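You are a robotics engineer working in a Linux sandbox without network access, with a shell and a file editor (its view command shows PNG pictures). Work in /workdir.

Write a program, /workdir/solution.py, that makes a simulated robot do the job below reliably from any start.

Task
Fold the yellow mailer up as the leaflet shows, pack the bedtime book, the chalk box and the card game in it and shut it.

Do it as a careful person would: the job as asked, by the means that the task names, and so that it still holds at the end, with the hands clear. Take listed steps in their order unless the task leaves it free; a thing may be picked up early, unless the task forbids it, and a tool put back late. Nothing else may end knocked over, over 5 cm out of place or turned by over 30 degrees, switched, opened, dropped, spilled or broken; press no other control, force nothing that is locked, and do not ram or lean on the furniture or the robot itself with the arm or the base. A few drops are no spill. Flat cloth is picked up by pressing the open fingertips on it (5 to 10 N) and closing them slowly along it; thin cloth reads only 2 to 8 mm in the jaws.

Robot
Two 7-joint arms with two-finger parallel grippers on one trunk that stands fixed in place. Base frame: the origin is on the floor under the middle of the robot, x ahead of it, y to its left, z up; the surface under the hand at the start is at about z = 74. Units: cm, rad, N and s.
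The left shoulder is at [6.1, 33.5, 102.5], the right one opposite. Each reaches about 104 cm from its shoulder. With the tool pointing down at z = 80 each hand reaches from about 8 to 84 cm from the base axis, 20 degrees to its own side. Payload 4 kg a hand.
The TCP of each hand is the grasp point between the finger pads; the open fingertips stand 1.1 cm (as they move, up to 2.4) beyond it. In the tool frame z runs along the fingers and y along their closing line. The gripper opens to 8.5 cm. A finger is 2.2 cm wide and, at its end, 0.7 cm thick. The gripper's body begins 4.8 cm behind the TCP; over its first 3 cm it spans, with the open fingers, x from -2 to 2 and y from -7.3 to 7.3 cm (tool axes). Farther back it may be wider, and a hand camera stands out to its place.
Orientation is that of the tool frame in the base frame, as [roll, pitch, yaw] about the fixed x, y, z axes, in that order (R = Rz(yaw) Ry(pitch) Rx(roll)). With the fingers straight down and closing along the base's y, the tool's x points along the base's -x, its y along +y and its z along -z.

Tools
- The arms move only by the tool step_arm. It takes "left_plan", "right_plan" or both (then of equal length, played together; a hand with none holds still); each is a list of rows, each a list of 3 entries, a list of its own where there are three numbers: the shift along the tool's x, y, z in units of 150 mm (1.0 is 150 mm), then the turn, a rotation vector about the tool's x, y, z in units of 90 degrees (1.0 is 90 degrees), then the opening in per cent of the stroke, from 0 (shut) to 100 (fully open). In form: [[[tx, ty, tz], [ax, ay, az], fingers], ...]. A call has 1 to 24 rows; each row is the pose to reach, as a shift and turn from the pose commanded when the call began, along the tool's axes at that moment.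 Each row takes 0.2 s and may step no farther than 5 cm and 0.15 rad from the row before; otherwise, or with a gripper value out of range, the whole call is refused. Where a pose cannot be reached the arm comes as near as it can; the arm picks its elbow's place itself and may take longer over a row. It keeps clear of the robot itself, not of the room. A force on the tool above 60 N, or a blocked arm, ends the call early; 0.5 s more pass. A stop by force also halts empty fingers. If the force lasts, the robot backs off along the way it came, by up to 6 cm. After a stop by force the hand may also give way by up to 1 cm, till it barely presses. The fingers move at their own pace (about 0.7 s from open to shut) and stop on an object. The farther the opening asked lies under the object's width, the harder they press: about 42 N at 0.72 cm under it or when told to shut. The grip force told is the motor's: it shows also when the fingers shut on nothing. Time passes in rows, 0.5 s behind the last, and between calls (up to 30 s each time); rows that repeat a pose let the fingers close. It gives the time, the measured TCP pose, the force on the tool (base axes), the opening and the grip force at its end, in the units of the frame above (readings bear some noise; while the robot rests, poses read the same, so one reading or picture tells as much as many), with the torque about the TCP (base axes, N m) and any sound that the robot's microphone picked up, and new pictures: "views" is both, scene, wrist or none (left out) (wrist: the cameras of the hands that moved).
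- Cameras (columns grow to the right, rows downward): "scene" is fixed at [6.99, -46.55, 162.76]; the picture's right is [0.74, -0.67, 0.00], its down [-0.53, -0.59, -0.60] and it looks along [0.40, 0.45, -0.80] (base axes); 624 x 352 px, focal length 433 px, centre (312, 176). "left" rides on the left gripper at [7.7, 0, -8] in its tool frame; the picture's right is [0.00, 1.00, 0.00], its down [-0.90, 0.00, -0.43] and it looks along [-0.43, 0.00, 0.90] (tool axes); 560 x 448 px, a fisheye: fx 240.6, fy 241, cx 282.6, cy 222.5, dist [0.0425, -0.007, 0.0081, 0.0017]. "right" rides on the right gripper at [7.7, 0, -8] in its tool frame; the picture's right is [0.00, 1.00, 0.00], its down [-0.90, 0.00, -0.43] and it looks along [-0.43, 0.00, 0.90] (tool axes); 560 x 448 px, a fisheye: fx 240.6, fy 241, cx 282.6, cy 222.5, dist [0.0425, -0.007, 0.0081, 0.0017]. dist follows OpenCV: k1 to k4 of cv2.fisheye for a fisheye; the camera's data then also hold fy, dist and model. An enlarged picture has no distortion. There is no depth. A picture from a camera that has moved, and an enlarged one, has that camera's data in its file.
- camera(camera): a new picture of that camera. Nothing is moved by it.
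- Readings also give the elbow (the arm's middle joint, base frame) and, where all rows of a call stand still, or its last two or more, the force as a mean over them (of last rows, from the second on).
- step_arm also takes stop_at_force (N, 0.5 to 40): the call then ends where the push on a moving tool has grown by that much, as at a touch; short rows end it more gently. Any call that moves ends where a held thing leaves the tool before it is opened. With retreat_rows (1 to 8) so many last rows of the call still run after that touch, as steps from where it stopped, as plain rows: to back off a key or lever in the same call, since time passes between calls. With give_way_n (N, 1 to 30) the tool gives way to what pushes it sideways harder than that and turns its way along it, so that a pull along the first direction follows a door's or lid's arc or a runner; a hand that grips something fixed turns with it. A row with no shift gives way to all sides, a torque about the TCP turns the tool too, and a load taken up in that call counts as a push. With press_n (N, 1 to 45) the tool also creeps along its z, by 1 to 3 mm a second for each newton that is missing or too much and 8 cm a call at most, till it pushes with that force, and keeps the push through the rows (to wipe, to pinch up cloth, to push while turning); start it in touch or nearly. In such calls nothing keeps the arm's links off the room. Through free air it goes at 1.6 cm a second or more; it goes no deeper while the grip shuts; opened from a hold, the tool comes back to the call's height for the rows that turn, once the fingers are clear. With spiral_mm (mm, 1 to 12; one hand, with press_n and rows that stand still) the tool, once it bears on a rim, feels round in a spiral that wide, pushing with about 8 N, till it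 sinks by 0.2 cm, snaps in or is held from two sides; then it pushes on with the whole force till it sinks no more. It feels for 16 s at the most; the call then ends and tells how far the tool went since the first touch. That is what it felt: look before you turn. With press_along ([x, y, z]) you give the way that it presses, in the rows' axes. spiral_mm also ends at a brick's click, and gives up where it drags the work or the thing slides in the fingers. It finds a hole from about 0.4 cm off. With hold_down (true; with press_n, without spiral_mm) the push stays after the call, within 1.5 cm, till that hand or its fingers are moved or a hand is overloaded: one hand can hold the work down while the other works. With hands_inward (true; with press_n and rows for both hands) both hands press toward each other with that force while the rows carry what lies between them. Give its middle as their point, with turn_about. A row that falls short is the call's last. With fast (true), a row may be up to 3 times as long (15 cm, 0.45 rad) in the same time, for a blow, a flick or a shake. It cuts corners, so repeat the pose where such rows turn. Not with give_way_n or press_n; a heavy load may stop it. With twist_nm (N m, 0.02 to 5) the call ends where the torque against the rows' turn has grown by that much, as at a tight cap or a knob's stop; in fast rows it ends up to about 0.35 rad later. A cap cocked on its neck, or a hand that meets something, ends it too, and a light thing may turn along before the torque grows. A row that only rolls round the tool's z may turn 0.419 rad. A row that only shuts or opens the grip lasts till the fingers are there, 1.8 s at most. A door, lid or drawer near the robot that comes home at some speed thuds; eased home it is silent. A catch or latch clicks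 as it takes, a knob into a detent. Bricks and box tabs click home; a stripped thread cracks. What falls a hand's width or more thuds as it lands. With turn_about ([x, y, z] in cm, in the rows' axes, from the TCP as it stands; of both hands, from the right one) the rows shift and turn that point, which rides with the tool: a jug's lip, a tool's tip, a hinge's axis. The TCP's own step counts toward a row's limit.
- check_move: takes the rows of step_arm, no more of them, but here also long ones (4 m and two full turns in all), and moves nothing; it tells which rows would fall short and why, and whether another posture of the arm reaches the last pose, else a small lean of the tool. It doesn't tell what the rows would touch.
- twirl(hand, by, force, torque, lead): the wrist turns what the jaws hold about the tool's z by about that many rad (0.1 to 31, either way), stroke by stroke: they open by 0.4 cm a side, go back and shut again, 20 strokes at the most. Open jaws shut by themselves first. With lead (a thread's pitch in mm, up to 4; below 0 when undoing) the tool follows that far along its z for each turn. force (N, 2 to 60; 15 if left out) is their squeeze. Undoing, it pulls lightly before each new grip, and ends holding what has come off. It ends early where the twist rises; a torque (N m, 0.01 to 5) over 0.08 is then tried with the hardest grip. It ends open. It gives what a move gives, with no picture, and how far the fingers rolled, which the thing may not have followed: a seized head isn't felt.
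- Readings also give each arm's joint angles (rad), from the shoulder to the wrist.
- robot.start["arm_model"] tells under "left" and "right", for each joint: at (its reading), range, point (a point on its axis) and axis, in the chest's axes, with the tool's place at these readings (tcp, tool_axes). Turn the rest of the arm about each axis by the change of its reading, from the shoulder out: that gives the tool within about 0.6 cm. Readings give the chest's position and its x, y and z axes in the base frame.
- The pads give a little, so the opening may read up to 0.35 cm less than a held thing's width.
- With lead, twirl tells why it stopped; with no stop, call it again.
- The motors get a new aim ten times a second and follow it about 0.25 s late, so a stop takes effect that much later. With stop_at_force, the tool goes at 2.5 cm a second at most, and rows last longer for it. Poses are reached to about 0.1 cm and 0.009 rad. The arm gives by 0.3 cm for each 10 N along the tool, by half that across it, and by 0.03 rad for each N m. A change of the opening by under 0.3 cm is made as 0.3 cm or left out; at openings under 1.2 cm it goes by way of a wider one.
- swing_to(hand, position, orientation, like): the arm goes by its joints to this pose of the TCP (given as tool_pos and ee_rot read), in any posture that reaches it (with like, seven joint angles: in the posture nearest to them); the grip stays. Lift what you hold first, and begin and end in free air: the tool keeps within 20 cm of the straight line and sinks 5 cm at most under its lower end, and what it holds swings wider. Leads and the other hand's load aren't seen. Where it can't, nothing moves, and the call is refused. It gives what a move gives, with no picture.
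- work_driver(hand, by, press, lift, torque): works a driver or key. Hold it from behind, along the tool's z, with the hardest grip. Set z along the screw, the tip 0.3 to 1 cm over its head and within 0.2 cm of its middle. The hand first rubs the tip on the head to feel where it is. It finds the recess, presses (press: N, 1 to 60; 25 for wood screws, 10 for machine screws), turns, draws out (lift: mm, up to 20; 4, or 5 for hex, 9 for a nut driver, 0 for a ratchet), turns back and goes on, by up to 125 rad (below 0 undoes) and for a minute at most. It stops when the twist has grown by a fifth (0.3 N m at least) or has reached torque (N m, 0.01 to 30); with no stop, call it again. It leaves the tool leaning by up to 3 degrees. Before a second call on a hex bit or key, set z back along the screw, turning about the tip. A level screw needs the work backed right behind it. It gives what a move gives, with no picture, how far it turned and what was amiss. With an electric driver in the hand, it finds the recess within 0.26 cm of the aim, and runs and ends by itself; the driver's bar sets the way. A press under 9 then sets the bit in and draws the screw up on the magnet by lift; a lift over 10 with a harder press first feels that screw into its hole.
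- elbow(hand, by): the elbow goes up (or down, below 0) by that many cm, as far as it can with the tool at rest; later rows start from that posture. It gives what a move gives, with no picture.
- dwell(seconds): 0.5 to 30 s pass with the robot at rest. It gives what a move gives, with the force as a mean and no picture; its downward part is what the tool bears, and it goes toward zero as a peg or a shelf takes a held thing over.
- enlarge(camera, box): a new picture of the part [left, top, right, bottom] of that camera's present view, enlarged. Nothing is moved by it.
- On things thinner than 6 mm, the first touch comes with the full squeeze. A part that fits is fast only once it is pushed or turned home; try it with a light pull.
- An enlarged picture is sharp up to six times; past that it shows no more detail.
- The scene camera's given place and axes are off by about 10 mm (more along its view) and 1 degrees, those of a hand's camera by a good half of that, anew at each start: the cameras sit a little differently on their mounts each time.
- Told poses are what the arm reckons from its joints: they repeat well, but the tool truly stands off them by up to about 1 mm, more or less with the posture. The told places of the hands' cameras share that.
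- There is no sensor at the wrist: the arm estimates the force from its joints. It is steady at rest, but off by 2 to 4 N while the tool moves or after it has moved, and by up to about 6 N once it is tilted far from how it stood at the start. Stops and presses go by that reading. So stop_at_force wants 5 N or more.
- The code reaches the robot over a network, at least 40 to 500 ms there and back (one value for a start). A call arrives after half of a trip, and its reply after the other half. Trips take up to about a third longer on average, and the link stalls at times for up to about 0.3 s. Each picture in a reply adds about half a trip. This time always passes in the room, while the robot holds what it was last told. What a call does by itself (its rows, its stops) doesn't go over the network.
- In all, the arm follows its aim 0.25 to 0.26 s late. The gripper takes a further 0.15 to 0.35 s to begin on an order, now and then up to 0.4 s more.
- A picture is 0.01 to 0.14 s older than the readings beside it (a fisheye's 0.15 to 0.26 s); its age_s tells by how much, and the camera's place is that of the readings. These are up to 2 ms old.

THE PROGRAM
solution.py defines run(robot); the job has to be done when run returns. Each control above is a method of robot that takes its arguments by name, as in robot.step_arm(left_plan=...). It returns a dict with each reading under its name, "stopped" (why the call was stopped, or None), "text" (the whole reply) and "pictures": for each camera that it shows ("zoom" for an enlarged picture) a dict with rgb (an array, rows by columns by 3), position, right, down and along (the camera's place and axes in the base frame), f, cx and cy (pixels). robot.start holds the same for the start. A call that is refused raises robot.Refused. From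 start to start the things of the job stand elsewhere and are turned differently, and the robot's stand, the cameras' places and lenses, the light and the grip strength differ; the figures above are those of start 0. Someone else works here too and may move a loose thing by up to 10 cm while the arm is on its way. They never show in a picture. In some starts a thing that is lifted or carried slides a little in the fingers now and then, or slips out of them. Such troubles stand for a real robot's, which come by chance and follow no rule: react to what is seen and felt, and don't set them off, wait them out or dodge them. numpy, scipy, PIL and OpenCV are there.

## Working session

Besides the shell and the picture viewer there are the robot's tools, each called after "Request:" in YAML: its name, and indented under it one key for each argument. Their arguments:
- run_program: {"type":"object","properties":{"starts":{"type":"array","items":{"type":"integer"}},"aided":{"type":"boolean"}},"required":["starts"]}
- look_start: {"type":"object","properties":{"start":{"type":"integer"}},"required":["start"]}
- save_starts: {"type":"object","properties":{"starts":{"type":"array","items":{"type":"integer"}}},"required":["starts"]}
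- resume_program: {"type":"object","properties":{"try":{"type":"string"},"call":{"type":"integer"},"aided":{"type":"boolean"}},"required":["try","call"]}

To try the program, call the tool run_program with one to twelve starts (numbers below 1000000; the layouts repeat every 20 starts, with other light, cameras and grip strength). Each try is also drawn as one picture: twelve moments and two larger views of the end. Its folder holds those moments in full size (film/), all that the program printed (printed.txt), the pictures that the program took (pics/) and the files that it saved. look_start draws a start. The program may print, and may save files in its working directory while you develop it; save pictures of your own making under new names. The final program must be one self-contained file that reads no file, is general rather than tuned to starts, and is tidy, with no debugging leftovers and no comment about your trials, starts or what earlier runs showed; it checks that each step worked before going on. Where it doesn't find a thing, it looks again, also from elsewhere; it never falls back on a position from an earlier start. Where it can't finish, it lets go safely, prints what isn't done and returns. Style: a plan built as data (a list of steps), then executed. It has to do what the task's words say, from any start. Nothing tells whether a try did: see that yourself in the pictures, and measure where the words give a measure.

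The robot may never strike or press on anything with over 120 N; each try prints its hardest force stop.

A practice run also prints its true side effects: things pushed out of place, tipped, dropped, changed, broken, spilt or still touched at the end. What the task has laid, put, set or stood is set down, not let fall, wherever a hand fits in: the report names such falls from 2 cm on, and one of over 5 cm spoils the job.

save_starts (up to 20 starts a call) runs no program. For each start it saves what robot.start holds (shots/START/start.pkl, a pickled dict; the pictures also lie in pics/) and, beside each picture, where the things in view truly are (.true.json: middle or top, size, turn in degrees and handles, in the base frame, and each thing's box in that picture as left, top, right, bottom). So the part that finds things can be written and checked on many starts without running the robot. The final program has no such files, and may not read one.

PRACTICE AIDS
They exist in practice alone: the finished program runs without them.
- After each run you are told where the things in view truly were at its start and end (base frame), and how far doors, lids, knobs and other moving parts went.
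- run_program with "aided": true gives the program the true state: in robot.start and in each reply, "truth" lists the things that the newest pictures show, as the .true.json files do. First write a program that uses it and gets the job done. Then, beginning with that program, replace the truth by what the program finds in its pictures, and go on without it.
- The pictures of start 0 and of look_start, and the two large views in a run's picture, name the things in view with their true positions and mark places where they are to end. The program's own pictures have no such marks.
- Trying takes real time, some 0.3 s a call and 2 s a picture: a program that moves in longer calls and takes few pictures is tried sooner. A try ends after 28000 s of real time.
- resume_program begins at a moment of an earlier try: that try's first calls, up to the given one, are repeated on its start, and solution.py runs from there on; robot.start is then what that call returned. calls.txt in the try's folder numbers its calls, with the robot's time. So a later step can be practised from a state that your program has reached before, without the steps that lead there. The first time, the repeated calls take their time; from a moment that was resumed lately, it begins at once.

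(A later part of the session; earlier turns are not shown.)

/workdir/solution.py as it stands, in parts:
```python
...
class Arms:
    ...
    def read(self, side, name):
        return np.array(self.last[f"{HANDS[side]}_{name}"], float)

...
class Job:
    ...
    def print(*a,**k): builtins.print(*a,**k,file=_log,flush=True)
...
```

Request:
resume_program:
  try: "041_start11"
  call: 212
  aided: true

```text
start 11: the program ran to its end; ended at 696 s after 76 calls; force stops 0; side effects: none; picture: runs/053_start11/film.png
truly, at the start (base frame, cm): yellow mailer middle [51.1, 26.1, 74.1], turned -133.0 degrees; bedtime book middle [65.0, -14.9, 75.3], turned 169.0 degrees; yellow mailer inside top [51.4, 25.9, 74.3], turned -133.0 degrees; chalk box middle [56.4, -13.2, 75.3], turned 79.0 degrees; card game middle [47.8, -11.5, 75.3], turned 79.0 degrees; yellow mailer left outer wall middle [60.3, 36.1, 74.1], turned to 0.0 degrees (shut 90.0, open 0.0); gift tray middle [56.4, -13.2, 74.5], turned 79.0 degrees; yellow mailer left front ear middle [52.3, 41.7, 74.1], turned to -0.0 degrees (shut 90.0, open 0.0); yellow mailer front wall middle [43.9, 32.8, 74.1], turned to 0.0 degrees (shut 90.0, open 0.0); yellow mailer left wall top middle [63.0, 39.0, 74.1], turned to 0.0 degrees (shut 90.0, open 0.0); yellow mailer left back ear middle [66.5, 28.6, 74.1], turned to 0.0 degrees (shut 90.0, open 0.0); yellow mailer back wall middle [58.3, 19.5, 74.1], turned to -0.0 degrees (shut 90.0, open 0.0); yellow mailer left inner wall middle [65.7, 41.9, 74.1], turned to 0.0 degrees (shut 90.0, open 0.0); yellow mailer right lid wing middle [57.6, 4.5, 74.1], turned to 0.0 degrees (shut 90.0, open 0.0); yellow mailer right outer wall middle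 [41.9, 16.2, 74.1], turned to 0.0 degrees (shut 90.0, open 0.0); yellow mailer right front ear middle [35.7, 23.7, 74.1], turned to -0.0 degrees (shut 90.0, open 0.0)
truly, at the end (base frame, cm): yellow mailer middle [47.6, 20.5, 74.1], turned -89.0 degrees; bedtime book middle [47.8, 20.4, 75.1], turned -90.0 degrees; chalk box middle [47.8, 20.4, 76.7], turned -180.0 degrees; card game middle [47.8, 20.4, 78.3], turned -180.0 degrees; yellow mailer left lid wing middle [53.7, 32.0, 87.5], turned to 0.0 degrees (shut 90.0, open 0.0); yellow mailer right lid wing middle [54.4, 9.2, 87.5], turned to -10.7 degrees (shut 90.0, open 0.0); yellow mailer left wall top middle [47.5, 30.0, 81.4], turned to 91.8 degrees (shut 90.0, open 0.0); yellow mailer right wall top middle [47.6, 11.0, 81.5], turned to 80.3 degrees (shut 90.0, open 0.0); yellow mailer tuck flap middle [53.8, 20.6, 96.7], turned to -0.0 degrees (shut 90.0, open 0.0); yellow mailer left outer wall middle [47.4, 30.4, 77.8], turned to 89.6 degrees (shut 90.0, open 0.0); yellow mailer right outer wall middle [47.7, 10.7, 77.8], turned to 89.7 degrees (shut 90.0, open 0.0); yellow mailer left inner wall middle [47.5, 29.6, 77.8], turned to 87.6 degrees (shut 90.0, open 0.0); yellow mailer right inner wall middle [47.6, 11.4, 78.0], turned to 99.1 degrees (shut 90.0, open 0.0); yellow mailer lid middle [53.8, 20.6, 87.4], turned to 0.5 degrees (shut 90.0, open 0.0); gift tray middle [56.4, -13.2, 74.5], turned 79.0 degrees; yellow mailer front wall middle [41.4, 20.4, 77.8], turned to 90.1 degrees (shut 90.0, open 0.0)
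truly, parts that move: yellow mailer left outer wall turns from 90 (shut) to 0 (open) degrees: 0 at the start, 0 to 89.6 on the way, 89.6 at the end; yellow mailer left front ear turns from 90 (shut) to 0 (open) degrees: -0 at the start, -0 to -0 on the way, -0 at the end; yellow mailer front wall turns from 90 (shut) to 0 (open) degrees: 0 at the start, 0 to 90.1 on the way, 90.1 at the end; yellow mailer left wall top turns from 90 (shut) to 0 (open) degrees: 0 at the start, 0 to 91.8 on the way, 91.8 at the end; yellow mailer left back ear turns from 90 (shut) to 0 (open) degrees: 0 at the start, 0 to 89.5 on the way, 89.5 at the end; yellow mailer back wall turns from 90 (shut) to 0 (open) degrees: -0 at the start, -0 to 89.4 on the way, 89.4 at the end; yellow mailer left inner wall turns from 90 (shut) to 0 (open) degrees: 0 at the start, 0 to 87.6 on the way, 87.6 at the end; yellow mailer right lid wing turns from 90 (shut) to 0 (open) degrees: 0 at the start, -10.7 to 0 on the way, -10.7 at the end
```

```bash
cd /workdir && head -32 runs/053_start11/log.txt | cut -c1-220
```

```text
LOOK2 (47.5 20.4 0.4) q0.98 err [0.05, -0.13] -0.6 
STEP 12 pack the bedtime book
[200] seek:4 t548 R[1 2 0] g8.5 e140 (47.5 20.5 0.0 1 t0) lt=91 lo=89 li=87 f=90 b=89 rw=-10 rt=80 bedt[62.6, -13.1, 75.3] y169 t0 chal[56.4, -13.2, 75.3] y79 t0 card[47.8, -11.5, 75.3] y79 t0 gift[56.4, -13.2, 74.5] y79
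GIFT bedt 0.78 [ 62.6 -13.2  76. ] 261 err [ 0.  -0.1 -0.1]
[202] close_in:2 t552 R[ 0  1 -1] g8.5 e130 (47.5 20.5 0.0 1 t0) ro=89 ri=99  
GIFT bedt 0.87 [ 62.6 -13.2  76. ] 260 err [ 0.  -0.1 -0.1]
[204] close_in:5 t557 R[ 0  2 -1] g8.5 e127 (47.5 20.5 0.0 1 t0) rbe=89  
GIFT bedt 0.86 [ 62.6 -13.3  76. ] 259 err [ 0.  -0.2 -0.1]
GIFT chal 0.59 [ 56.4 -13.3  76. ] 78 err [-0.  -0.1 -0.1]
GIFT card 0.40 [ 52.9 -12.2  76. ] 79 err [ 5.1 -0.7 -0.1]
[206] drag:3 t562 R[1 1 0] g0.0 e128 (47.5 20.5 0.0 1 t0)   
[207] drag:4 t567 R[0 2 2] g0.0 e126 (47.5 20.5 0.0 1 t0)  !["stopped in row 18 (right hand): the force on the tool changed by as much as was asked; the commanded pose now lies on the row's line, as far along as the tool
[208] bear_down:4 t568 R[-1  1  6] g0.0 e126 (47.5 20.5 0.0 1 t0)   
[209] bear_down:4 t569 R[-1  1  7] g0.0 e126 (47.5 20.5 0.0 1 t0)   
[210] bear_down:4 t570 R[-2  1  9] g0.0 e126 (47.5 20.5 0.0 1 t0)   
[211] drag:6 t572 R[0 1 6] g0.0 e125 (47.5 20.5 0.0 1 t0)  bedt[64.9, -13.4, 75.3] y169 t0  
[212] drag:7 t574 R[ 0  1 -2] g0.0 e129 (47.5 20.5 0.0 1 t0)   
[213] close_in:2 t575 R[2 1 0] g8.5 e128 (47.5 20.5 0.0 1 t0)   
GIFT bedt 0.89 [ 64.8 -13.6  76. ] 260 err [-0.  -0.2 -0.1]
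[215] close_in:5 t580 R[ 1  2 -1] g8.5 e125 (47.5 20.5 0.0 1 t0)   
GIFT bedt 0.86 [ 64.8 -13.7  76. ] 259 err [ 0.  -0.3 -0.1]
[217] pick_up:16 t583 R[1 1 0] g7.5 e125 (47.5 20.5 0.0 1 t0)   
[218] pick_up:17 t585 R[1 0 0] g7.5 e124 (47.5 20.5 0.0 1 t0)   
[219] pick_up:18 t587 R[1 0 0] g5.6 e124 (47.5 20.5 0.0 1 t0)   
[220] put_in:4 t591 R[ 0  0 -1] g5.6 e133 (47.5 20.5 0.0 1 t0)  bedt[48.0, -5.6, 79.0] y-89 t0  
GIFT bedt 0.85 [48.1 -5.6 79.8] 0 err [ 0.  -0.  -0.1]
LOOK1 (47.5 20.4 0.3) q0.96 err [0.04, -0.06] -0.7 
[223] lay_down:3 t597 R[ 0  0 -1] g5.6 e120 (47.5 20.5 0.0 1 t0) lbe=89 bedt[47.8, 20.4, 77.3] y-90 t0  
[224] lay_down:4 t600 R[-1  0  5] g5.6 e119 (47.6 20.5 0.0 1 t0)  bedt[47.8, 20.4, 75.1] y-90 t0  
[225] lay_down:5 t601 R[ 1  2 -1] g7.1 e119 (47.6 20.5 0.0 1 t0)   
[226] lay_down:6 t603 R[ 2  1 -2] g7.1 e123 (47.6 20.5 0.0 1 t0)   
[227] look_in:2 t605 R[ 2  2 -1] g8.5 e122 (47.6 20.5 0.0 1 t0)   
```

```bash
cd /workdir && cp -r src bak/src_053 && cat > final.sh <<'EOF'
#!/bin/sh
cat src/p[1-8]*.py > solution.py
python3 - <<'PY'
import ast,re,collections
s=open('solution.py').read(); t=ast.parse(s)
words=collections.Counter(re.findall(r'\w+',s))
for n in ast.walk(t):
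    if isinstance(n,(ast.FunctionDef,ast.ClassDef)) and words[n.name]<2 and not n.name.startswith('__') and n.name!='run': print('unused def',n.name)
    if isinstance(n,ast.Name) and isinstance(n.ctx,ast.Store) and words[n.id]<2: print('unused name',n.id)
    if isinstance(n,ast.FunctionDef):
        st={x.id for x in ast.walk(n) if isinstance(x,ast.Name) and isinstance(x.ctx,ast.Store)}|{a.arg for a in n.args.args}
        ld={x.id for x in ast.walk(n) if isinstance(x,ast.Name) and isinstance(x.ctx,ast.Load)}
        if st-ld-{'_','self'}: print('unused local',n.name,st-ld-{'_','self'})
    if isinstance(n,(ast.Import,ast.ImportFrom)):
        for a in n.names:
            if words[a.asname or a.name]<2: print('unused import',a.name)
print(len(s.split('\n')),'lines; longest',max(map(len,s.split('\n'))),'; truth' in s or 'truth' in s, 'open(' in s)
exec(s,{})
PY
EOF
chmod +x final.sh; ./final.sh
```

```text
1400 lines; longest 120 False False
```

Request:
run_program:
  starts: [120,142,164,186,208,230,252,274,296,318]

```text
start 120: the program ran to its end; ended at 669 s after 292 calls; force stops 0; side effects: none; picture: runs/054_start120/film.png
truly, at the start (base frame, cm): yellow mailer middle [43.0, 9.8, 74.1], turned -80.0 degrees; bedtime book middle [42.8, -41.4, 75.3], turned 32.0 degrees; yellow mailer inside top [43.4, 9.9, 74.3], turned -80.0 degrees; chalk box middle [50.3, -36.8, 75.3], turned -58.0 degrees; card game middle [57.8, -32.2, 75.3], turned -58.0 degrees; gift tray middle [50.3, -36.8, 74.5], turned -58.0 degrees; yellow mailer back wall middle [52.6, 11.5, 74.1], turned to -0.0 degrees (shut 90.0, open 0.0); yellow mailer right outer wall middle [45.3, -3.5, 74.1], turned to 0.0 degrees (shut 90.0, open 0.0); yellow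 mailer right back ear middle [54.6, -0.6, 74.1], turned to 0.0 degrees (shut 90.0, open 0.0); yellow mailer front wall middle [33.3, 8.2, 74.1], turned to 0.0 degrees (shut 90.0, open 0.0); yellow mailer right wall top middle [45.9, -7.4, 74.1], turned to 0.0 degrees (shut 90.0, open 0.0); yellow mailer right front ear middle [35.5, -3.9, 74.1], turned to -0.0 degrees (shut 90.0, open 0.0); yellow mailer right inner wall middle [46.6, -11.3, 74.1], turned to 0.0 degrees (shut 90.0, open 0.0); yellow mailer left outer wall middle [40.7, 23.1, 74.1], turned to 0.0 degrees (shut 90.0, open 0.0); yellow mailer left back ear middle [50.4, 23.5, 74.1], turned to 0.0 degrees (shut 90.0, open 0.0); yellow mailer lid middle [62.1, 13.1, 74.1], turned to -0.0 degrees (shut 90.0, open 0.0)
truly, at the end (base frame, cm): yellow mailer left wall top middle [47.2, 29.9, 81.5], turned to 84.5 degrees (shut 90.0, open 0.0); yellow mailer left outer wall middle [47.2, 30.2, 77.8], turned to 89.7 degrees (shut 90.0, open 0.0); yellow mailer left inner wall middle [47.2, 29.5, 77.9], turned to 94.9 degrees (shut 90.0, open 0.0); yellow mailer left lid wing middle [47.3, 28.8, 78.5], turned to 95.5 degrees (shut 90.0, open 0.0); yellow mailer front wall middle [41.0, 20.3, 77.8], turned to 89.3 degrees (shut 90.0, open 0.0); yellow mailer tuck flap middle [41.3, 20.3, 77.7], turned to 88.5 degrees (shut 90.0, open 0.0); yellow mailer lid middle [47.3, 20.3, 81.2], turned to 91.2 degrees (shut 90.0, open 0.0); yellow mailer right wall top middle [47.3, 10.8, 81.4], turned to 92.0 degrees (shut 90.0, open 0.0); yellow mailer back wall middle [53.3, 20.4, 77.8], turned to 91.0 degrees (shut 90.0, open 0.0); yellow mailer right outer wall middle [47.3, 10.5, 77.8], turned to 89.6 degrees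 (shut 90.0, open 0.0); yellow mailer right lid wing middle [47.4, 12.0, 78.5], turned to 96.8 degrees (shut 90.0, open 0.0); yellow mailer right inner wall middle [47.3, 11.2, 77.8], turned to 87.4 degrees (shut 90.0, open 0.0); gift tray middle [50.3, -36.8, 74.5], turned -58.0 degrees
truly, parts that move: yellow mailer back wall turns from 90 (shut) to 0 (open) degrees: -0 at the start, -0.1 to 91.1 on the way, 91 at the end; yellow mailer right outer wall turns from 90 (shut) to 0 (open) degrees: 0 at the start, 0 to 90.3 on the way, 89.6 at the end; yellow mailer right back ear turns from 90 (shut) to 0 (open) degrees: 0 at the start, -51.6 to 146 on the way, 89.6 at the end; yellow mailer front wall turns from 90 (shut) to 0 (open) degrees: 0 at the start, 0 to 157.8 on the way, 89.3 at the end; yellow mailer right wall top turns from 90 (shut) to 0 (open) degrees: 0 at the start, 0 to 99.3 on the way, 92 at the end; yellow mailer right front ear turns from 90 (shut) to 0 (open) degrees: -0 at the start, -67 to 154.3 on the way, 89.6 at the end; yellow mailer right inner wall turns from 90 (shut) to 0 (open) degrees: 0 at the start, 0 to 108.5 on the way, 87.4 at the end; yellow mailer left outer wall turns from 90 (shut) to 0 (open) degrees: 0 at the start, -4.1 to 90.3 on the way, 89.7 at the end
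The mailer is folded, packed and shut.

start 142: the program ran to its end; ended at 669 s after 288 calls; force stops 0; side effects: none; picture: runs/054_start142/film.png
truly, at the start (base frame, cm): yellow mailer middle [54.6, 20.7, 74.1], turned -54.0 degrees; bedtime book middle [55.8, -20.7, 75.3], turned -3.0 degrees; yellow mailer inside top [54.9, 21.0, 74.3], turned -54.0 degrees; chalk box middle [64.6, -21.3, 75.3], turned -93.0 degrees; card game middle [73.4, -21.8, 75.3], turned -93.0 degrees; yellow mailer left outer wall middle [46.6, 31.6, 74.1], turned to 0.0 degrees (shut 90.0, open 0.0); yellow mailer left back ear middle [55.1, 36.4, 74.1], turned to 0.0 degrees (shut 90.0, open 0.0); yellow mailer left wall top middle [44.2, 34.9, 74.1], turned to 0.0 degrees (shut 90.0, open 0.0); yellow mailer back wall middle [62.5, 26.6, 74.1], turned to -0.0 degrees (shut 90.0, open 0.0); yellow mailer left front ear middle [39.5, 24.9, 74.1], turned to -0.0 degrees (shut 90.0, open 0.0); yellow mailer front wall middle [46.7, 15.0, 74.1], turned to 0.0 degrees (shut 90.0, open 0.0); yellow mailer left inner wall middle [41.9, 38.0, 74.1], turned to 0.0 degrees (shut 90.0, open 0.0); gift tray middle [64.6, -21.3, 74.5], turned -93.0 degrees; yellow mailer left lid wing middle [63.5, 41.5, 74.1], turned to 0.0 degrees (shut 90.0, open 0.0); yellow mailer lid middle [70.3, 32.2, 74.1], turned to -0.0 degrees (shut 90.0, open 0.0); yellow mailer right outer wall middle [62.5, 9.9, 74.1], turned to 0.0 degrees (shut 90.0, open 0.0)
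truly, at the end (base frame, cm): yellow mailer left wall top middle [47.0, 29.9, 81.4], turned to 90.7 degrees (shut 90.0, open 0.0); yellow mailer left outer wall middle [47.0, 30.3, 77.8], turned to 89.6 degrees (shut 90.0, open 0.0); yellow mailer left inner wall middle [47.0, 29.6, 77.8], turned to 88.8 degrees (shut 90.0, open 0.0); yellow mailer left lid wing middle [47.1, 28.8, 78.5], turned to 97.0 degrees (shut 90.0, open 0.0); yellow mailer front wall middle [40.7, 20.5, 77.8], turned to 89.4 degrees (shut 90.0, open 0.0); yellow mailer tuck flap middle [41.0, 20.5, 77.7], turned to 88.4 degrees (shut 90.0, open 0.0); yellow mailer lid middle [46.9, 20.4, 81.2], turned to 91.2 degrees (shut 90.0, open 0.0); yellow mailer right wall top middle [46.7, 10.9, 81.5], turned to 88.4 degrees (shut 90.0, open 0.0); yellow mailer back wall middle [53.0, 20.3, 77.8], turned to 91.0 degrees (shut 90.0, open 0.0); yellow mailer right outer wall middle [46.7, 10.6, 77.8], turned to 89.6 degrees (shut 90.0, open 0.0); yellow mailer right lid wing middle [46.9, 12.0, 78.5], turned to 95.9 degrees (shut 90.0, open 0.0); yellow mailer right inner wall middle [46.7, 11.3, 77.9], turned to 91.0 degrees (shut 90.0, open 0.0); gift tray middle [64.6, -21.3, 74.5], turned -93.0 degrees
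truly, parts that move: yellow mailer left outer wall turns from 90 (shut) to 0 (open) degrees: 0 at the start, -6.2 to 90.3 on the way, 89.6 at the end; yellow mailer left back ear turns from 90 (shut) to 0 (open) degrees: 0 at the start, -38.4 to 146.1 on the way, 89.6 at the end; yellow mailer left wall top turns from 90 (shut) to 0 (open) degrees: 0 at the start, -0.5 to 99.6 on the way, 90.7 at the end; yellow mailer back wall turns from 90 (shut) to 0 (open) degrees: -0 at the start, -0.1 to 91.1 on the way, 91 at the end; yellow mailer left front ear turns from 90 (shut) to 0 (open) degrees: -0 at the start, -57.4 to 153.8 on the way, 89.6 at the end; yellow mailer front wall turns from 90 (shut) to 0 (open) degrees: 0 at the start, 0 to 154.8 on the way, 89.4 at the end; yellow mailer left inner wall turns from 90 (shut) to 0 (open) degrees: 0 at the start, 0 to 109.6 on the way, 88.8 at the end; yellow mailer left lid wing turns from 90 (shut) to 0 (open) degrees: 0 at the start, 0 to 163.3 on the way, 97 at the end
The mailer is folded, packed and shut.

start 164: the program ran to its end; ended at 667 s after 290 calls; force stops 0; side effects: none; picture: runs/054_start164/film.png
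truly, at the start (base frame, cm): yellow mailer middle [50.4, 12.9, 74.1], turned -28.0 degrees; bedtime book middle [52.0, -34.4, 75.3], turned 37.0 degrees; yellow mailer inside top [50.6, 13.3, 74.3], turned -28.0 degrees; chalk box middle [59.0, -29.1, 75.3], turned -53.0 degrees; card game middle [66.1, -23.9, 75.3], turned -53.0 degrees; gift tray middle [59.0, -29.1, 74.5], turned -53.0 degrees; yellow mailer front wall middle [45.8, 4.3, 74.1], turned to 0.0 degrees (shut 90.0, open 0.0); yellow mailer left front ear middle [35.0, 10.3, 74.1], turned to -0.0 degrees (shut 90.0, open 0.0); yellow mailer left outer wall middle [38.6, 19.4, 74.1], turned to -0.0 degrees (shut 90.0, open 0.0); yellow mailer left wall top middle [35.1, 21.3, 74.1], turned to 0.0 degrees (shut 90.0, open 0.0); yellow mailer right front ear middle [56.6, -1.4, 74.1], turned to -0.0 degrees (shut 90.0, open 0.0); yellow mailer back wall middle [55.1, 21.6, 74.1], turned to -0.0 degrees (shut 90.0, open 0.0); yellow mailer right outer wall middle [62.3, 6.5, 74.1], turned to 0.0 degrees (shut 90.0, open 0.0); yellow mailer left back ear middle [44.3, 27.3, 74.1], turned to 0.0 degrees (shut 90.0, open 0.0); yellow mailer left inner wall middle [31.6, 23.1, 74.1], turned to -0.0 degrees (shut 90.0, open 0.0); yellow mailer right wall top middle [65.8, 4.6, 74.1], turned to 0.0 degrees (shut 90.0, open 0.0)
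truly, at the end (base frame, cm): yellow mailer left wall top middle [47.3, 29.9, 81.4], turned to 90.9 degrees (shut 90.0, open 0.0); yellow mailer left outer wall middle [47.3, 30.2, 77.8], turned to 89.6 degrees (shut 90.0, open 0.0); yellow mailer left inner wall middle [47.3, 29.5, 77.8], turned to 88.5 degrees (shut 90.0, open 0.0); yellow mailer left lid wing middle [47.4, 28.8, 78.5], turned to 96.7 degrees (shut 90.0, open 0.0); yellow mailer front wall middle [41.0, 20.4, 77.8], turned to 89.3 degrees (shut 90.0, open 0.0); yellow mailer tuck flap middle [41.3, 20.4, 77.7], turned to 88.5 degrees (shut 90.0, open 0.0); yellow mailer lid middle [47.3, 20.4, 81.2], turned to 91.2 degrees (shut 90.0, open 0.0); yellow mailer right wall top middle [47.2, 10.9, 81.5], turned to 89.2 degrees (shut 90.0, open 0.0); yellow mailer back wall middle [53.3, 20.4, 77.8], turned to 91.0 degrees (shut 90.0, open 0.0); yellow mailer right outer wall middle [47.2, 10.5, 77.8], turned to 89.6 degrees (shut 90.0, open 0.0); yellow mailer right lid wing middle [47.3, 12.0, 78.5], turned to 96.7 degrees (shut 90.0, open 0.0); yellow mailer right inner wall middle [47.2, 11.2, 77.9], turned to 90.2 degrees (shut 90.0, open 0.0); gift tray middle [59.0, -29.1, 74.5], turned -53.0 degrees
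truly, parts that move: yellow mailer front wall turns from 90 (shut) to 0 (open) degrees: 0 at the start, 0 to 156.6 on the way, 89.3 at the end; yellow mailer left front ear turns from 90 (shut) to 0 (open) degrees: -0 at the start, -63.2 to 153.8 on the way, 89.6 at the end; yellow mailer left outer wall turns from 90 (shut) to 0 (open) degrees: -0 at the start, -9.3 to 90.3 on the way, 89.6 at the end; yellow mailer left wall top turns from 90 (shut) to 0 (open) degrees: 0 at the start, -0.7 to 99.7 on the way, 90.9 at the end; yellow mailer right front ear turns from 90 (shut) to 0 (open) degrees: -0 at the start, -63.2 to 154.3 on the way, 89.6 at the end; yellow mailer back wall turns from 90 (shut) to 0 (open) degrees: -0 at the start, -0 to 91.1 on the way, 91 at the end; yellow mailer right outer wall turns from 90 (shut) to 0 (open) degrees: 0 at the start, 0 to 90.3 on the way, 89.6 at the end; yellow mailer left back ear turns from 90 (shut) to 0 (open) degrees: 0 at the start, -34.1 to 143.8 on the way, 89.6 at the end
The mailer is folded, packed and shut.

start 186: the program ran to its end; ended at 625 s after 288 calls; force stops 0; side effects: none; picture: runs/054_start186/film.png
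truly, at the start (base frame, cm): yellow mailer middle [39.8, 16.2, 74.1], turned -91.0 degrees; bedtime book middle [34.4, -25.1, 75.3], turned 27.0 degrees; yellow mailer inside top [40.2, 16.2, 74.3], turned -91.0 degrees; chalk box middle [42.3, -21.1, 75.3], turned -63.0 degrees; card game middle [50.1, -17.0, 75.3], turned -63.0 degrees; yellow mailer back wall middle [49.6, 16.0, 74.1], turned to -0.0 degrees (shut 90.0, open 0.0); yellow mailer lid middle [59.2, 15.8, 74.1], turned to -0.0 degrees (shut 90.0, open 0.0); yellow mailer right back ear middle [49.2, 3.7, 74.1], turned to 0.0 degrees (shut 90.0, open 0.0); yellow mailer right lid wing middle [59.0, 4.3, 74.1], turned to 0.0 degrees (shut 90.0, open 0.0); yellow mailer left back ear middle [49.7, 28.2, 74.1], turned to 0.0 degrees (shut 90.0, open 0.0); yellow mailer left lid wing middle [59.5, 27.2, 74.1], turned to 0.0 degrees (shut 90.0, open 0.0); yellow mailer tuck flap middle [68.5, 15.6, 74.1], turned to -0.0 degrees (shut 90.0, open 0.0); gift tray middle [42.3, -21.1, 74.5], turned -63.0 degrees; yellow mailer right outer wall middle [39.5, 2.7, 74.1], turned to 0.0 degrees (shut 90.0, open 0.0); yellow mailer left outer wall middle [40.1, 29.7, 74.1], turned to 0.0 degrees (shut 90.0, open 0.0); yellow mailer right wall top middle [39.4, -1.3, 74.1], turned to 0.0 degrees (shut 90.0, open 0.0)
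truly, at the end (base frame, cm): yellow mailer left wall top middle [47.0, 30.1, 81.5], turned to 90.0 degrees (shut 90.0, open 0.0); yellow mailer left outer wall middle [47.0, 30.4, 77.8], turned to 89.6 degrees (shut 90.0, open 0.0); yellow mailer left inner wall middle [47.0, 29.7, 77.9], turned to 89.4 degrees (shut 90.0, open 0.0); yellow mailer left lid wing middle [47.1, 28.9, 78.5], turned to 97.6 degrees (shut 90.0, open 0.0); yellow mailer front wall middle [40.7, 20.7, 77.8], turned to 89.4 degrees (shut 90.0, open 0.0); yellow mailer tuck flap middle [41.0, 20.7, 77.7], turned to 88.3 degrees (shut 90.0, open 0.0); yellow mailer lid middle [46.9, 20.6, 81.2], turned to 91.3 degrees (shut 90.0, open 0.0); yellow mailer right wall top middle [46.8, 11.1, 81.5], turned to 89.7 degrees (shut 90.0, open 0.0); yellow mailer back wall middle [53.0, 20.5, 77.8], turned to 90.9 degrees (shut 90.0, open 0.0); yellow mailer right outer wall middle [46.8, 10.7, 77.8], turned to 89.6 degrees (shut 90.0, open 0.0); yellow mailer right lid wing middle [46.9, 12.1, 78.5], turned to 94.8 degrees (shut 90.0, open 0.0); yellow mailer right inner wall middle [46.8, 11.5, 77.9], turned to 89.7 degrees (shut 90.0, open 0.0); gift tray middle [42.3, -21.1, 74.5], turned -63.0 degrees
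truly, parts that move: yellow mailer back wall turns from 90 (shut) to 0 (open) degrees: -0 at the start, -0 to 91.1 on the way, 90.9 at the end; yellow mailer lid turns from 90 (shut) to 0 (open) degrees: -0 at the start, -14.2 to 91.4 on the way, 91.3 at the end; yellow mailer right back ear turns from 90 (shut) to 0 (open) degrees: 0 at the start, -52.8 to 145.8 on the way, 89.6 at the end; yellow mailer right lid wing turns from 90 (shut) to 0 (open) degrees: 0 at the start, -28.4 to 163.8 on the way, 94.8 at the end; yellow mailer left back ear turns from 90 (shut) to 0 (open) degrees: 0 at the start, -40.1 to 147 on the way, 89.6 at the end; yellow mailer left lid wing turns from 90 (shut) to 0 (open) degrees: 0 at the start, 0 to 164 on the way, 97.6 at the end; yellow mailer tuck flap turns from 90 (shut) to 0 (open) degrees: -0 at the start, -0 to 127.2 on the way, 88.3 at the end; yellow mailer right outer wall turns from 90 (shut) to 0 (open) degrees: 0 at the start, 0 to 90.4 on the way, 89.6 at the end
The mailer is folded, packed and shut.

start 208: the program ran to its end; ended at 676 s after 288 calls; force stops 0; side effects: none; picture: runs/054_start208/film.png
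truly, at the start (base frame, cm): yellow mailer middle [51.0, 13.5, 74.1], turned -113.0 degrees; bedtime book middle [46.2, -20.2, 75.3], turned -45.0 degrees; yellow mailer inside top [51.3, 13.3, 74.3], turned -113.0 degrees; chalk box middle [52.4, -26.4, 75.3], turned -135.0 degrees; card game middle [58.7, -32.6, 75.3], turned -135.0 degrees; yellow mailer back wall middle [60.0, 9.7, 74.1], turned to -0.0 degrees (shut 90.0, open 0.0); yellow mailer front wall middle [41.9, 17.2, 74.1], turned to 0.0 degrees (shut 90.0, open 0.0); yellow mailer right outer wall middle [45.8, 1.0, 74.1], turned to 0.0 degrees (shut 90.0, open 0.0); yellow mailer left outer wall middle [56.1, 25.9, 74.1], turned to 0.0 degrees (shut 90.0, open 0.0); yellow mailer right back ear middle [55.2, -1.6, 74.1], turned to 0.0 degrees (shut 90.0, open 0.0); yellow mailer left back ear middle [64.6, 21.1, 74.1], turned to 0.0 degrees (shut 90.0, open 0.0); yellow mailer right front ear middle [37.3, 5.8, 74.1], turned to -0.0 degrees (shut 90.0, open 0.0); yellow mailer lid middle [68.9, 6.0, 74.1], turned to 0.0 degrees (shut 90.0, open 0.0); yellow mailer left front ear middle [46.7, 28.5, 74.1], turned to -0.0 degrees (shut 90.0, open 0.0); yellow mailer right wall top middle [44.3, -2.7, 74.1], turned to 0.0 degrees (shut 90.0, open 0.0); yellow mailer left wall top middle [57.7, 29.6, 74.1], turned to 0.0 degrees (shut 90.0, open 0.0)
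truly, at the end (base frame, cm): yellow mailer left wall top middle [47.2, 30.0, 81.5], turned to 88.2 degrees (shut 90.0, open 0.0); yellow mailer left outer wall middle [47.2, 30.4, 77.8], turned to 89.6 degrees (shut 90.0, open 0.0); yellow mailer left inner wall middle [47.2, 29.7, 77.9], turned to 91.2 degrees (shut 90.0, open 0.0); yellow mailer left lid wing middle [47.3, 28.9, 78.5], turned to 96.1 degrees (shut 90.0, open 0.0); yellow mailer front wall middle [41.1, 20.5, 77.8], turned to 89.3 degrees (shut 90.0, open 0.0); yellow mailer tuck flap middle [41.4, 20.5, 77.7], turned to 88.4 degrees (shut 90.0, open 0.0); yellow mailer lid middle [47.3, 20.5, 81.2], turned to 91.2 degrees (shut 90.0, open 0.0); yellow mailer right wall top middle [47.3, 11.0, 81.5], turned to 88.1 degrees (shut 90.0, open 0.0); yellow mailer back wall middle [53.3, 20.6, 77.8], turned to 91.0 degrees (shut 90.0, open 0.0); yellow mailer right outer wall middle [47.4, 10.7, 77.8], turned to 89.6 degrees (shut 90.0, open 0.0); yellow mailer right lid wing middle [47.5, 12.1, 78.5], turned to 96.6 degrees (shut 90.0, open 0.0); yellow mailer right inner wall middle [47.3, 11.4, 77.9], turned to 91.3 degrees (shut 90.0, open 0.0); gift tray middle [52.5, -26.4, 74.5], turned -135.0 degrees
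truly, parts that move: yellow mailer back wall turns from 90 (shut) to 0 (open) degrees: -0 at the start, -0.2 to 91.1 on the way, 91 at the end; yellow mailer front wall turns from 90 (shut) to 0 (open) degrees: 0 at the start, 0 to 156.6 on the way, 89.3 at the end; yellow mailer right outer wall turns from 90 (shut) to 0 (open) degrees: 0 at the start, 0 to 90.3 on the way, 89.6 at the end; yellow mailer left outer wall turns from 90 (shut) to 0 (open) degrees: 0 at the start, -10.4 to 90.3 on the way, 89.6 at the end; yellow mailer right back ear turns from 90 (shut) to 0 (open) degrees: 0 at the start, -53.3 to 146 on the way, 89.6 at the end; yellow mailer left back ear turns from 90 (shut) to 0 (open) degrees: 0 at the start, -40.3 to 146.3 on the way, 89.6 at the end; yellow mailer right front ear turns from 90 (shut) to 0 (open) degrees: -0 at the start, -63.4 to 153.6 on the way, 89.6 at the end; yellow mailer lid turns from 90 (shut) to 0 (open) degrees: 0 at the start, -13.2 to 91.2 on the way, 91.2 at the end
The mailer is folded, packed and shut.

start 230: the program ran to its end; ended at 683 s after 288 calls; force stops 0; side effects: none; picture: runs/054_start230/film.png
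truly, at the start (base frame, cm): yellow mailer middle [43.7, 7.1, 74.1], turned -98.0 degrees; bedtime book middle [68.4, -28.8, 75.3], turned -156.0 degrees; yellow mailer inside top [44.1, 7.0, 74.3], turned -98.0 degrees; chalk box middle [60.3, -32.4, 75.3], turned 114.0 degrees; card game middle [52.3, -35.9, 75.3], turned 114.0 degrees; yellow mailer front wall middle [34.0, 8.4, 74.1], turned to 0.0 degrees (shut 90.0, open 0.0); yellow mailer right front ear middle [32.5, -3.7, 74.1], turned to -0.0 degrees (shut 90.0, open 0.0); yellow mailer right outer wall middle [41.9, -6.3, 74.1], turned to 0.0 degrees (shut 90.0, open 0.0); yellow mailer right wall top middle [41.3, -10.2, 74.1], turned to 0.0 degrees (shut 90.0, open 0.0); yellow mailer back wall middle [53.5, 5.7, 74.1], turned to -0.0 degrees (shut 90.0, open 0.0); yellow mailer right back ear middle [51.6, -6.4, 74.1], turned to 0.0 degrees (shut 90.0, open 0.0); yellow mailer right inner wall middle [40.8, -14.1, 74.1], turned to 0.0 degrees (shut 90.0, open 0.0); yellow mailer left front ear middle [35.8, 20.6, 74.1], turned to -0.0 degrees (shut 90.0, open 0.0); gift tray middle [60.3, -32.4, 74.5], turned 114.0 degrees; yellow mailer left outer wall middle [45.6, 20.5, 74.1], turned to 0.0 degrees (shut 90.0, open 0.0); yellow mailer left back ear middle [55.0, 17.9, 74.1], turned to 0.0 degrees (shut 90.0, open 0.0)
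truly, at the end (base frame, cm): yellow mailer left wall top middle [47.2, 30.1, 81.5], turned to 89.5 degrees (shut 90.0, open 0.0); yellow mailer left outer wall middle [47.2, 30.4, 77.8], turned to 89.6 degrees (shut 90.0, open 0.0); yellow mailer left inner wall middle [47.2, 29.7, 77.9], turned to 90.0 degrees (shut 90.0, open 0.0); yellow mailer left lid wing middle [47.3, 29.0, 78.5], turned to 95.7 degrees (shut 90.0, open 0.0); yellow mailer front wall middle [41.1, 20.5, 77.8], turned to 89.3 degrees (shut 90.0, open 0.0); yellow mailer tuck flap middle [41.4, 20.5, 77.7], turned to 88.5 degrees (shut 90.0, open 0.0); yellow mailer lid middle [47.3, 20.6, 81.2], turned to 91.2 degrees (shut 90.0, open 0.0); yellow mailer right wall top middle [47.4, 11.0, 81.5], turned to 87.7 degrees (shut 90.0, open 0.0); yellow mailer back wall middle [53.4, 20.6, 77.8], turned to 91.0 degrees (shut 90.0, open 0.0); yellow mailer right outer wall middle [47.4, 10.7, 77.8], turned to 89.6 degrees (shut 90.0, open 0.0); yellow mailer right lid wing middle [47.5, 12.1, 78.5], turned to 95.6 degrees (shut 90.0, open 0.0); yellow mailer right inner wall middle [47.3, 11.4, 77.9], turned to 91.8 degrees (shut 90.0, open 0.0); gift tray middle [60.3, -32.3, 74.5], turned 114.0 degrees
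truly, parts that move: yellow mailer front wall turns from 90 (shut) to 0 (open) degrees: 0 at the start, 0 to 156.3 on the way, 89.3 at the end; yellow mailer right front ear turns from 90 (shut) to 0 (open) degrees: -0 at the start, -62.4 to 154.3 on the way, 89.6 at the end; yellow mailer right outer wall turns from 90 (shut) to 0 (open) degrees: 0 at the start, 0 to 90.4 on the way, 89.6 at the end; yellow mailer right wall top turns from 90 (shut) to 0 (open) degrees: 0 at the start, 0 to 99.2 on the way, 87.7 at the end; yellow mailer back wall turns from 90 (shut) to 0 (open) degrees: -0 at the start, -0.1 to 91.1 on the way, 91 at the end; yellow mailer right back ear turns from 90 (shut) to 0 (open) degrees: 0 at the start, -54.1 to 146 on the way, 89.6 at the end; yellow mailer right inner wall turns from 90 (shut) to 0 (open) degrees: 0 at the start, 0 to 110.1 on the way, 91.8 at the end; yellow mailer left front ear turns from 90 (shut) to 0 (open) degrees: -0 at the start, -62.4 to 154.9 on the way, 89.5 at the end
The mailer is folded, packed and shut.

start 252: the program ran to its end; ended at 675 s after 290 calls; force stops 0; side effects: none; picture: runs/054_start252/film.png
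truly, at the start (base frame, cm): yellow mailer middle [48.2, 20.2, 74.1], turned -104.0 degrees; bedtime book middle [42.8, -20.3, 75.3], turned 19.0 degrees; yellow mailer inside top [48.6, 20.1, 74.3], turned -104.0 degrees; chalk box middle [51.1, -17.3, 75.3], turned -71.0 degrees; card game middle [59.4, -14.4, 75.3], turned -71.0 degrees; yellow mailer left outer wall middle [51.6, 33.3, 74.1], turned to 0.0 degrees (shut 90.0, open 0.0); yellow mailer left wall top middle [52.6, 37.1, 74.1], turned to 0.0 degrees (shut 90.0, open 0.0); yellow mailer left front ear middle [41.9, 34.5, 74.1], turned to -0.0 degrees (shut 90.0, open 0.0); yellow mailer left back ear middle [60.7, 29.7, 74.1], turned to 0.0 degrees (shut 90.0, open 0.0); yellow mailer left inner wall middle [53.6, 40.9, 74.1], turned to 0.0 degrees (shut 90.0, open 0.0); yellow mailer front wall middle [38.8, 22.7, 74.1], turned to 0.0 degrees (shut 90.0, open 0.0); gift tray middle [51.1, -17.3, 74.5], turned -71.0 degrees; yellow mailer back wall middle [57.7, 17.8, 74.1], turned to -0.0 degrees (shut 90.0, open 0.0); yellow mailer left lid wing middle [69.9, 26.4, 74.1], turned to 0.0 degrees (shut 90.0, open 0.0); yellow mailer lid middle [67.1, 15.4, 74.1], turned to -0.0 degrees (shut 90.0, open 0.0); yellow mailer right outer wall middle [44.9, 7.1, 74.1], turned to 0.0 degrees (shut 90.0, open 0.0)
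truly, at the end (base frame, cm): yellow mailer left wall top middle [47.1, 30.1, 81.5], turned to 89.3 degrees (shut 90.0, open 0.0); yellow mailer left outer wall middle [47.1, 30.5, 77.8], turned to 89.6 degrees (shut 90.0, open 0.0); yellow mailer left inner wall middle [47.1, 29.8, 77.9], turned to 90.1 degrees (shut 90.0, open 0.0); yellow mailer left lid wing middle [47.2, 29.0, 78.5], turned to 95.9 degrees (shut 90.0, open 0.0); yellow mailer front wall middle [40.9, 20.6, 77.8], turned to 89.3 degrees (shut 90.0, open 0.0); yellow mailer tuck flap middle [41.2, 20.6, 77.7], turned to 88.5 degrees (shut 90.0, open 0.0); yellow mailer lid middle [47.2, 20.6, 81.2], turned to 91.2 degrees (shut 90.0, open 0.0); yellow mailer right wall top middle [47.2, 11.1, 81.5], turned to 84.0 degrees (shut 90.0, open 0.0); yellow mailer back wall middle [53.2, 20.6, 77.8], turned to 91.0 degrees (shut 90.0, open 0.0); yellow mailer right outer wall middle [47.2, 10.8, 77.8], turned to 89.7 degrees (shut 90.0, open 0.0); yellow mailer right lid wing middle [47.3, 12.2, 78.5], turned to 96.4 degrees (shut 90.0, open 0.0); yellow mailer right inner wall middle [47.2, 11.5, 77.9], turned to 95.4 degrees (shut 90.0, open 0.0); gift tray middle [51.1, -17.3, 74.5], turned -71.0 degrees
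truly, parts that move: yellow mailer left outer wall turns from 90 (shut) to 0 (open) degrees: 0 at the start, -10.6 to 90.3 on the way, 89.6 at the end; yellow mailer left wall top turns from 90 (shut) to 0 (open) degrees: 0 at the start, -0.5 to 99.6 on the way, 89.3 at the end; yellow mailer left front ear turns from 90 (shut) to 0 (open) degrees: -0 at the start, -59.6 to 155.1 on the way, 89.5 at the end; yellow mailer left back ear turns from 90 (shut) to 0 (open) degrees: 0 at the start, -41.6 to 144 on the way, 89.6 at the end; yellow mailer left inner wall turns from 90 (shut) to 0 (open) degrees: 0 at the start, 0 to 108.1 on the way, 90.1 at the end; yellow mailer front wall turns from 90 (shut) to 0 (open) degrees: 0 at the start, 0 to 155.5 on the way, 89.3 at the end; yellow mailer back wall turns from 90 (shut) to 0 (open) degrees: -0 at the start, -0.4 to 91.1 on the way, 91 at the end; yellow mailer left lid wing turns from 90 (shut) to 0 (open) degrees: 0 at the start, 0 to 161.2 on the way, 95.9 at the end
The mailer is folded, packed and shut.

start 274: the program ran to its end; ended at 763 s after 328 calls; force stops 0; side effects: none; picture: runs/054_start274/film.png
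truly, at the start (base frame, cm): yellow mailer middle [43.1, 13.9, 74.1], turned -139.0 degrees; bedtime book middle [38.8, -23.2, 75.3], turned -6.0 degrees; yellow mailer inside top [43.3, 13.6, 74.3], turned -139.0 degrees; chalk box middle [47.5, -24.2, 75.3], turned -96.0 degrees; card game middle [56.2, -25.1, 75.3], turned -96.0 degrees; yellow mailer left outer wall middle [53.3, 22.8, 74.1], turned to 0.0 degrees (shut 90.0, open 0.0); yellow mailer left wall top middle [56.3, 25.4, 74.1], turned to 0.0 degrees (shut 90.0, open 0.0); gift tray middle [47.5, -24.2, 74.5], turned -96.0 degrees; yellow mailer left back ear middle [58.7, 14.6, 74.1], turned to 0.0 degrees (shut 90.0, open 0.0); yellow mailer left front ear middle [46.0, 29.3, 74.1], turned to -0.0 degrees (shut 90.0, open 0.0); yellow mailer left inner wall middle [59.2, 27.9, 74.1], turned to 0.0 degrees (shut 90.0, open 0.0); yellow mailer back wall middle [49.5, 6.5, 74.1], turned to -0.0 degrees (shut 90.0, open 0.0); yellow mailer front wall middle [36.7, 21.3, 74.1], turned to 0.0 degrees (shut 90.0, open 0.0); yellow mailer left lid wing middle [64.4, 6.7, 74.1], turned to 0.0 degrees (shut 90.0, open 0.0); yellow mailer lid middle [55.8, -0.8, 74.1], turned to 0.0 degrees (shut 90.0, open 0.0); yellow mailer right outer wall middle [32.8, 5.1, 74.1], turned to -0.0 degrees (shut 90.0, open 0.0)
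truly, at the end (base frame, cm): yellow mailer left wall top middle [46.5, 29.6, 81.5], turned to 86.7 degrees (shut 90.0, open 0.0); yellow mailer left outer wall middle [46.5, 30.0, 77.8], turned to 89.6 degrees (shut 90.0, open 0.0); yellow mailer left inner wall middle [46.5, 29.3, 77.9], turned to 92.7 degrees (shut 90.0, open 0.0); yellow mailer left lid wing middle [46.7, 28.5, 78.5], turned to 96.1 degrees (shut 90.0, open 0.0); yellow mailer right wall top middle [46.7, 10.6, 81.5], turned to 89.7 degrees (shut 90.0, open 0.0); yellow mailer front wall middle [40.4, 20.0, 77.8], turned to 89.6 degrees (shut 90.0, open 0.0); yellow mailer lid middle [46.7, 20.1, 81.2], turned to 91.5 degrees (shut 90.0, open 0.0); yellow mailer right outer wall middle [46.7, 10.3, 77.8], turned to 89.6 degrees (shut 90.0, open 0.0); yellow mailer right lid wing middle [46.9, 11.7, 78.5], turned to 95.9 degrees (shut 90.0, open 0.0); yellow mailer right inner wall middle [46.7, 11.0, 77.9], turned to 89.7 degrees (shut 90.0, open 0.0); yellow mailer back wall middle [52.7, 20.2, 77.8], turned to 90.7 degrees (shut 90.0, open 0.0); gift tray middle [47.5, -24.2, 74.5], turned -96.0 degrees
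truly, parts that move: yellow mailer left outer wall turns from 90 (shut) to 0 (open) degrees: 0 at the start, -11.6 to 90.3 on the way, 89.6 at the end; yellow mailer left wall top turns from 90 (shut) to 0 (open) degrees: 0 at the start, -0.6 to 99.6 on the way, 86.7 at the end; yellow mailer left back ear turns from 90 (shut) to 0 (open) degrees: 0 at the start, -42.3 to 144.2 on the way, 89.6 at the end; yellow mailer left front ear turns from 90 (shut) to 0 (open) degrees: -0 at the start, -64.3 to 154.3 on the way, 89.6 at the end; yellow mailer left inner wall turns from 90 (shut) to 0 (open) degrees: 0 at the start, 0 to 107.8 on the way, 92.7 at the end; yellow mailer back wall turns from 90 (shut) to 0 (open) degrees: -0 at the start, -0.1 to 91.1 on the way, 90.7 at the end; yellow mailer front wall turns from 90 (shut) to 0 (open) degrees: 0 at the start, 0 to 156.9 on the way, 89.6 at the end; yellow mailer left lid wing turns from 90 (shut) to 0 (open) degrees: 0 at the start, 0 to 161.6 on the way, 96.1 at the end
shut the lid: stopped in row 6 (left hand): the force on the tool changed by as much as was asked; the commanded pose now lies on the row's line, as far along as the tool got
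shut the lid: the lid crease stands at 85 degrees
shut the lid: a pose was out of reach
shut the lid: a pose was out of reach
shut the lid: a pose was out of reach
Not done: shut the lid.

start 296: the program ran to its end; ended at 135 s after 75 calls; force stops 0; side effects: none; picture: runs/054_start296/film.png
truly, at the start (base frame, cm): yellow mailer middle [55.3, 3.3, 74.1], turned -57.0 degrees; bedtime book middle [61.9, -30.4, 75.3], turned -13.0 degrees; yellow mailer inside top [55.7, 3.5, 74.3], turned -57.0 degrees; chalk box middle [70.4, -32.4, 75.3], turned -103.0 degrees; card game middle [79.0, -34.4, 75.3], turned -103.0 degrees; gift tray middle [70.4, -32.4, 74.5], turned -103.0 degrees; yellow mailer left front ear middle [40.5, 8.3, 74.1], turned to -0.0 degrees (shut 90.0, open 0.0); yellow mailer left outer wall middle [48.0, 14.6, 74.1], turned to 0.0 degrees (shut 90.0, open 0.0); yellow mailer left wall top middle [45.8, 18.0, 74.1], turned to 0.0 degrees (shut 90.0, open 0.0); yellow mailer left inner wall middle [43.7, 21.3, 74.1], turned to 0.0 degrees (shut 90.0, open 0.0); yellow mailer front wall middle [47.1, -2.0, 74.1], turned to 0.0 degrees (shut 90.0, open 0.0); yellow mailer right front ear middle [53.9, -12.2, 74.1], turned to -0.0 degrees (shut 90.0, open 0.0); yellow mailer left back ear middle [56.7, 18.9, 74.1], turned to 0.0 degrees (shut 90.0, open 0.0); yellow mailer right inner wall middle [67.0, -14.6, 74.1], turned to 0.0 degrees (shut 90.0, open 0.0); yellow mailer back wall middle [63.6, 8.7, 74.1], turned to -0.0 degrees (shut 90.0, open 0.0); yellow mailer right wall top middle [64.8, -11.3, 74.1], turned to 0.0 degrees (shut 90.0, open 0.0)
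truly, at the end (base frame, cm): yellow mailer middle [51.9, 16.0, 74.2], turned -90.0 degrees; bedtime book middle [61.9, -30.4, 75.3], turned -13.0 degrees; yellow mailer inside top [52.3, 16.0, 74.3], turned -90.0 degrees; chalk box middle [70.4, -32.4, 75.3], turned -103.0 degrees; card game middle [79.0, -34.4, 75.3], turned -103.0 degrees; yellow mailer left outer wall middle [51.8, 29.5, 74.2], turned to -0.0 degrees (shut 90.0, open 0.0); yellow mailer left back ear middle [61.4, 28.3, 74.2], turned to 0.2 degrees (shut 90.0, open 0.0); yellow mailer left wall top middle [51.7, 33.4, 74.2], turned to -0.0 degrees (shut 90.0, open 0.0); yellow mailer front wall middle [42.1, 15.9, 74.2], turned to 0.0 degrees (shut 90.0, open 0.0); yellow mailer left inner wall middle [51.7, 37.4, 74.2], turned to 0.0 degrees (shut 90.0, open 0.0); yellow mailer back wall middle [61.7, 16.0, 74.2], turned to -0.0 degrees (shut 90.0, open 0.0); yellow mailer left front ear middle [42.1, 28.1, 74.2], turned to 0.0 degrees (shut 90.0, open 0.0); yellow mailer right front ear middle [42.3, 3.6, 74.2], turned to 0.0 degrees (shut 90.0, open 0.0); yellow mailer left lid wing middle [71.2, 27.6, 74.2], turned to 0.0 degrees (shut 90.0, open 0.0); yellow mailer lid middle [71.3, 16.1, 74.2], turned to -0.0 degrees (shut 90.0, open 0.0); yellow mailer right outer wall middle [52.0, 2.5, 74.2], turned to 0.0 degrees (shut 90.0, open 0.0)
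truly, parts that move: yellow mailer left front ear turns from 90 (shut) to 0 (open) degrees: -0 at the start, -0 to -0 on the way, 0 at the end; yellow mailer left outer wall turns from 90 (shut) to 0 (open) degrees: 0 at the start, 0 to 0 on the way, -0 at the end; yellow mailer left wall top turns from 90 (shut) to 0 (open) degrees: 0 at the start, 0 to 0 on the way, -0 at the end; yellow mailer left inner wall turns from 90 (shut) to 0 (open) degrees: 0 at the start, 0 to 0 on the way, 0 at the end; yellow mailer front wall turns from 90 (shut) to 0 (open) degrees: 0 at the start, 0 to 0 on the way, 0 at the end; yellow mailer right front ear turns from 90 (shut) to 0 (open) degrees: -0 at the start, -0 to -0 on the way, 0 at the end; yellow mailer left back ear turns from 90 (shut) to 0 (open) degrees: 0 at the start, 0 to 0.2 on the way, 0.2 at the end; yellow mailer right inner wall turns from 90 (shut) to 0 (open) degrees: 0 at the start, 0 to 0 on the way, 0 at the end
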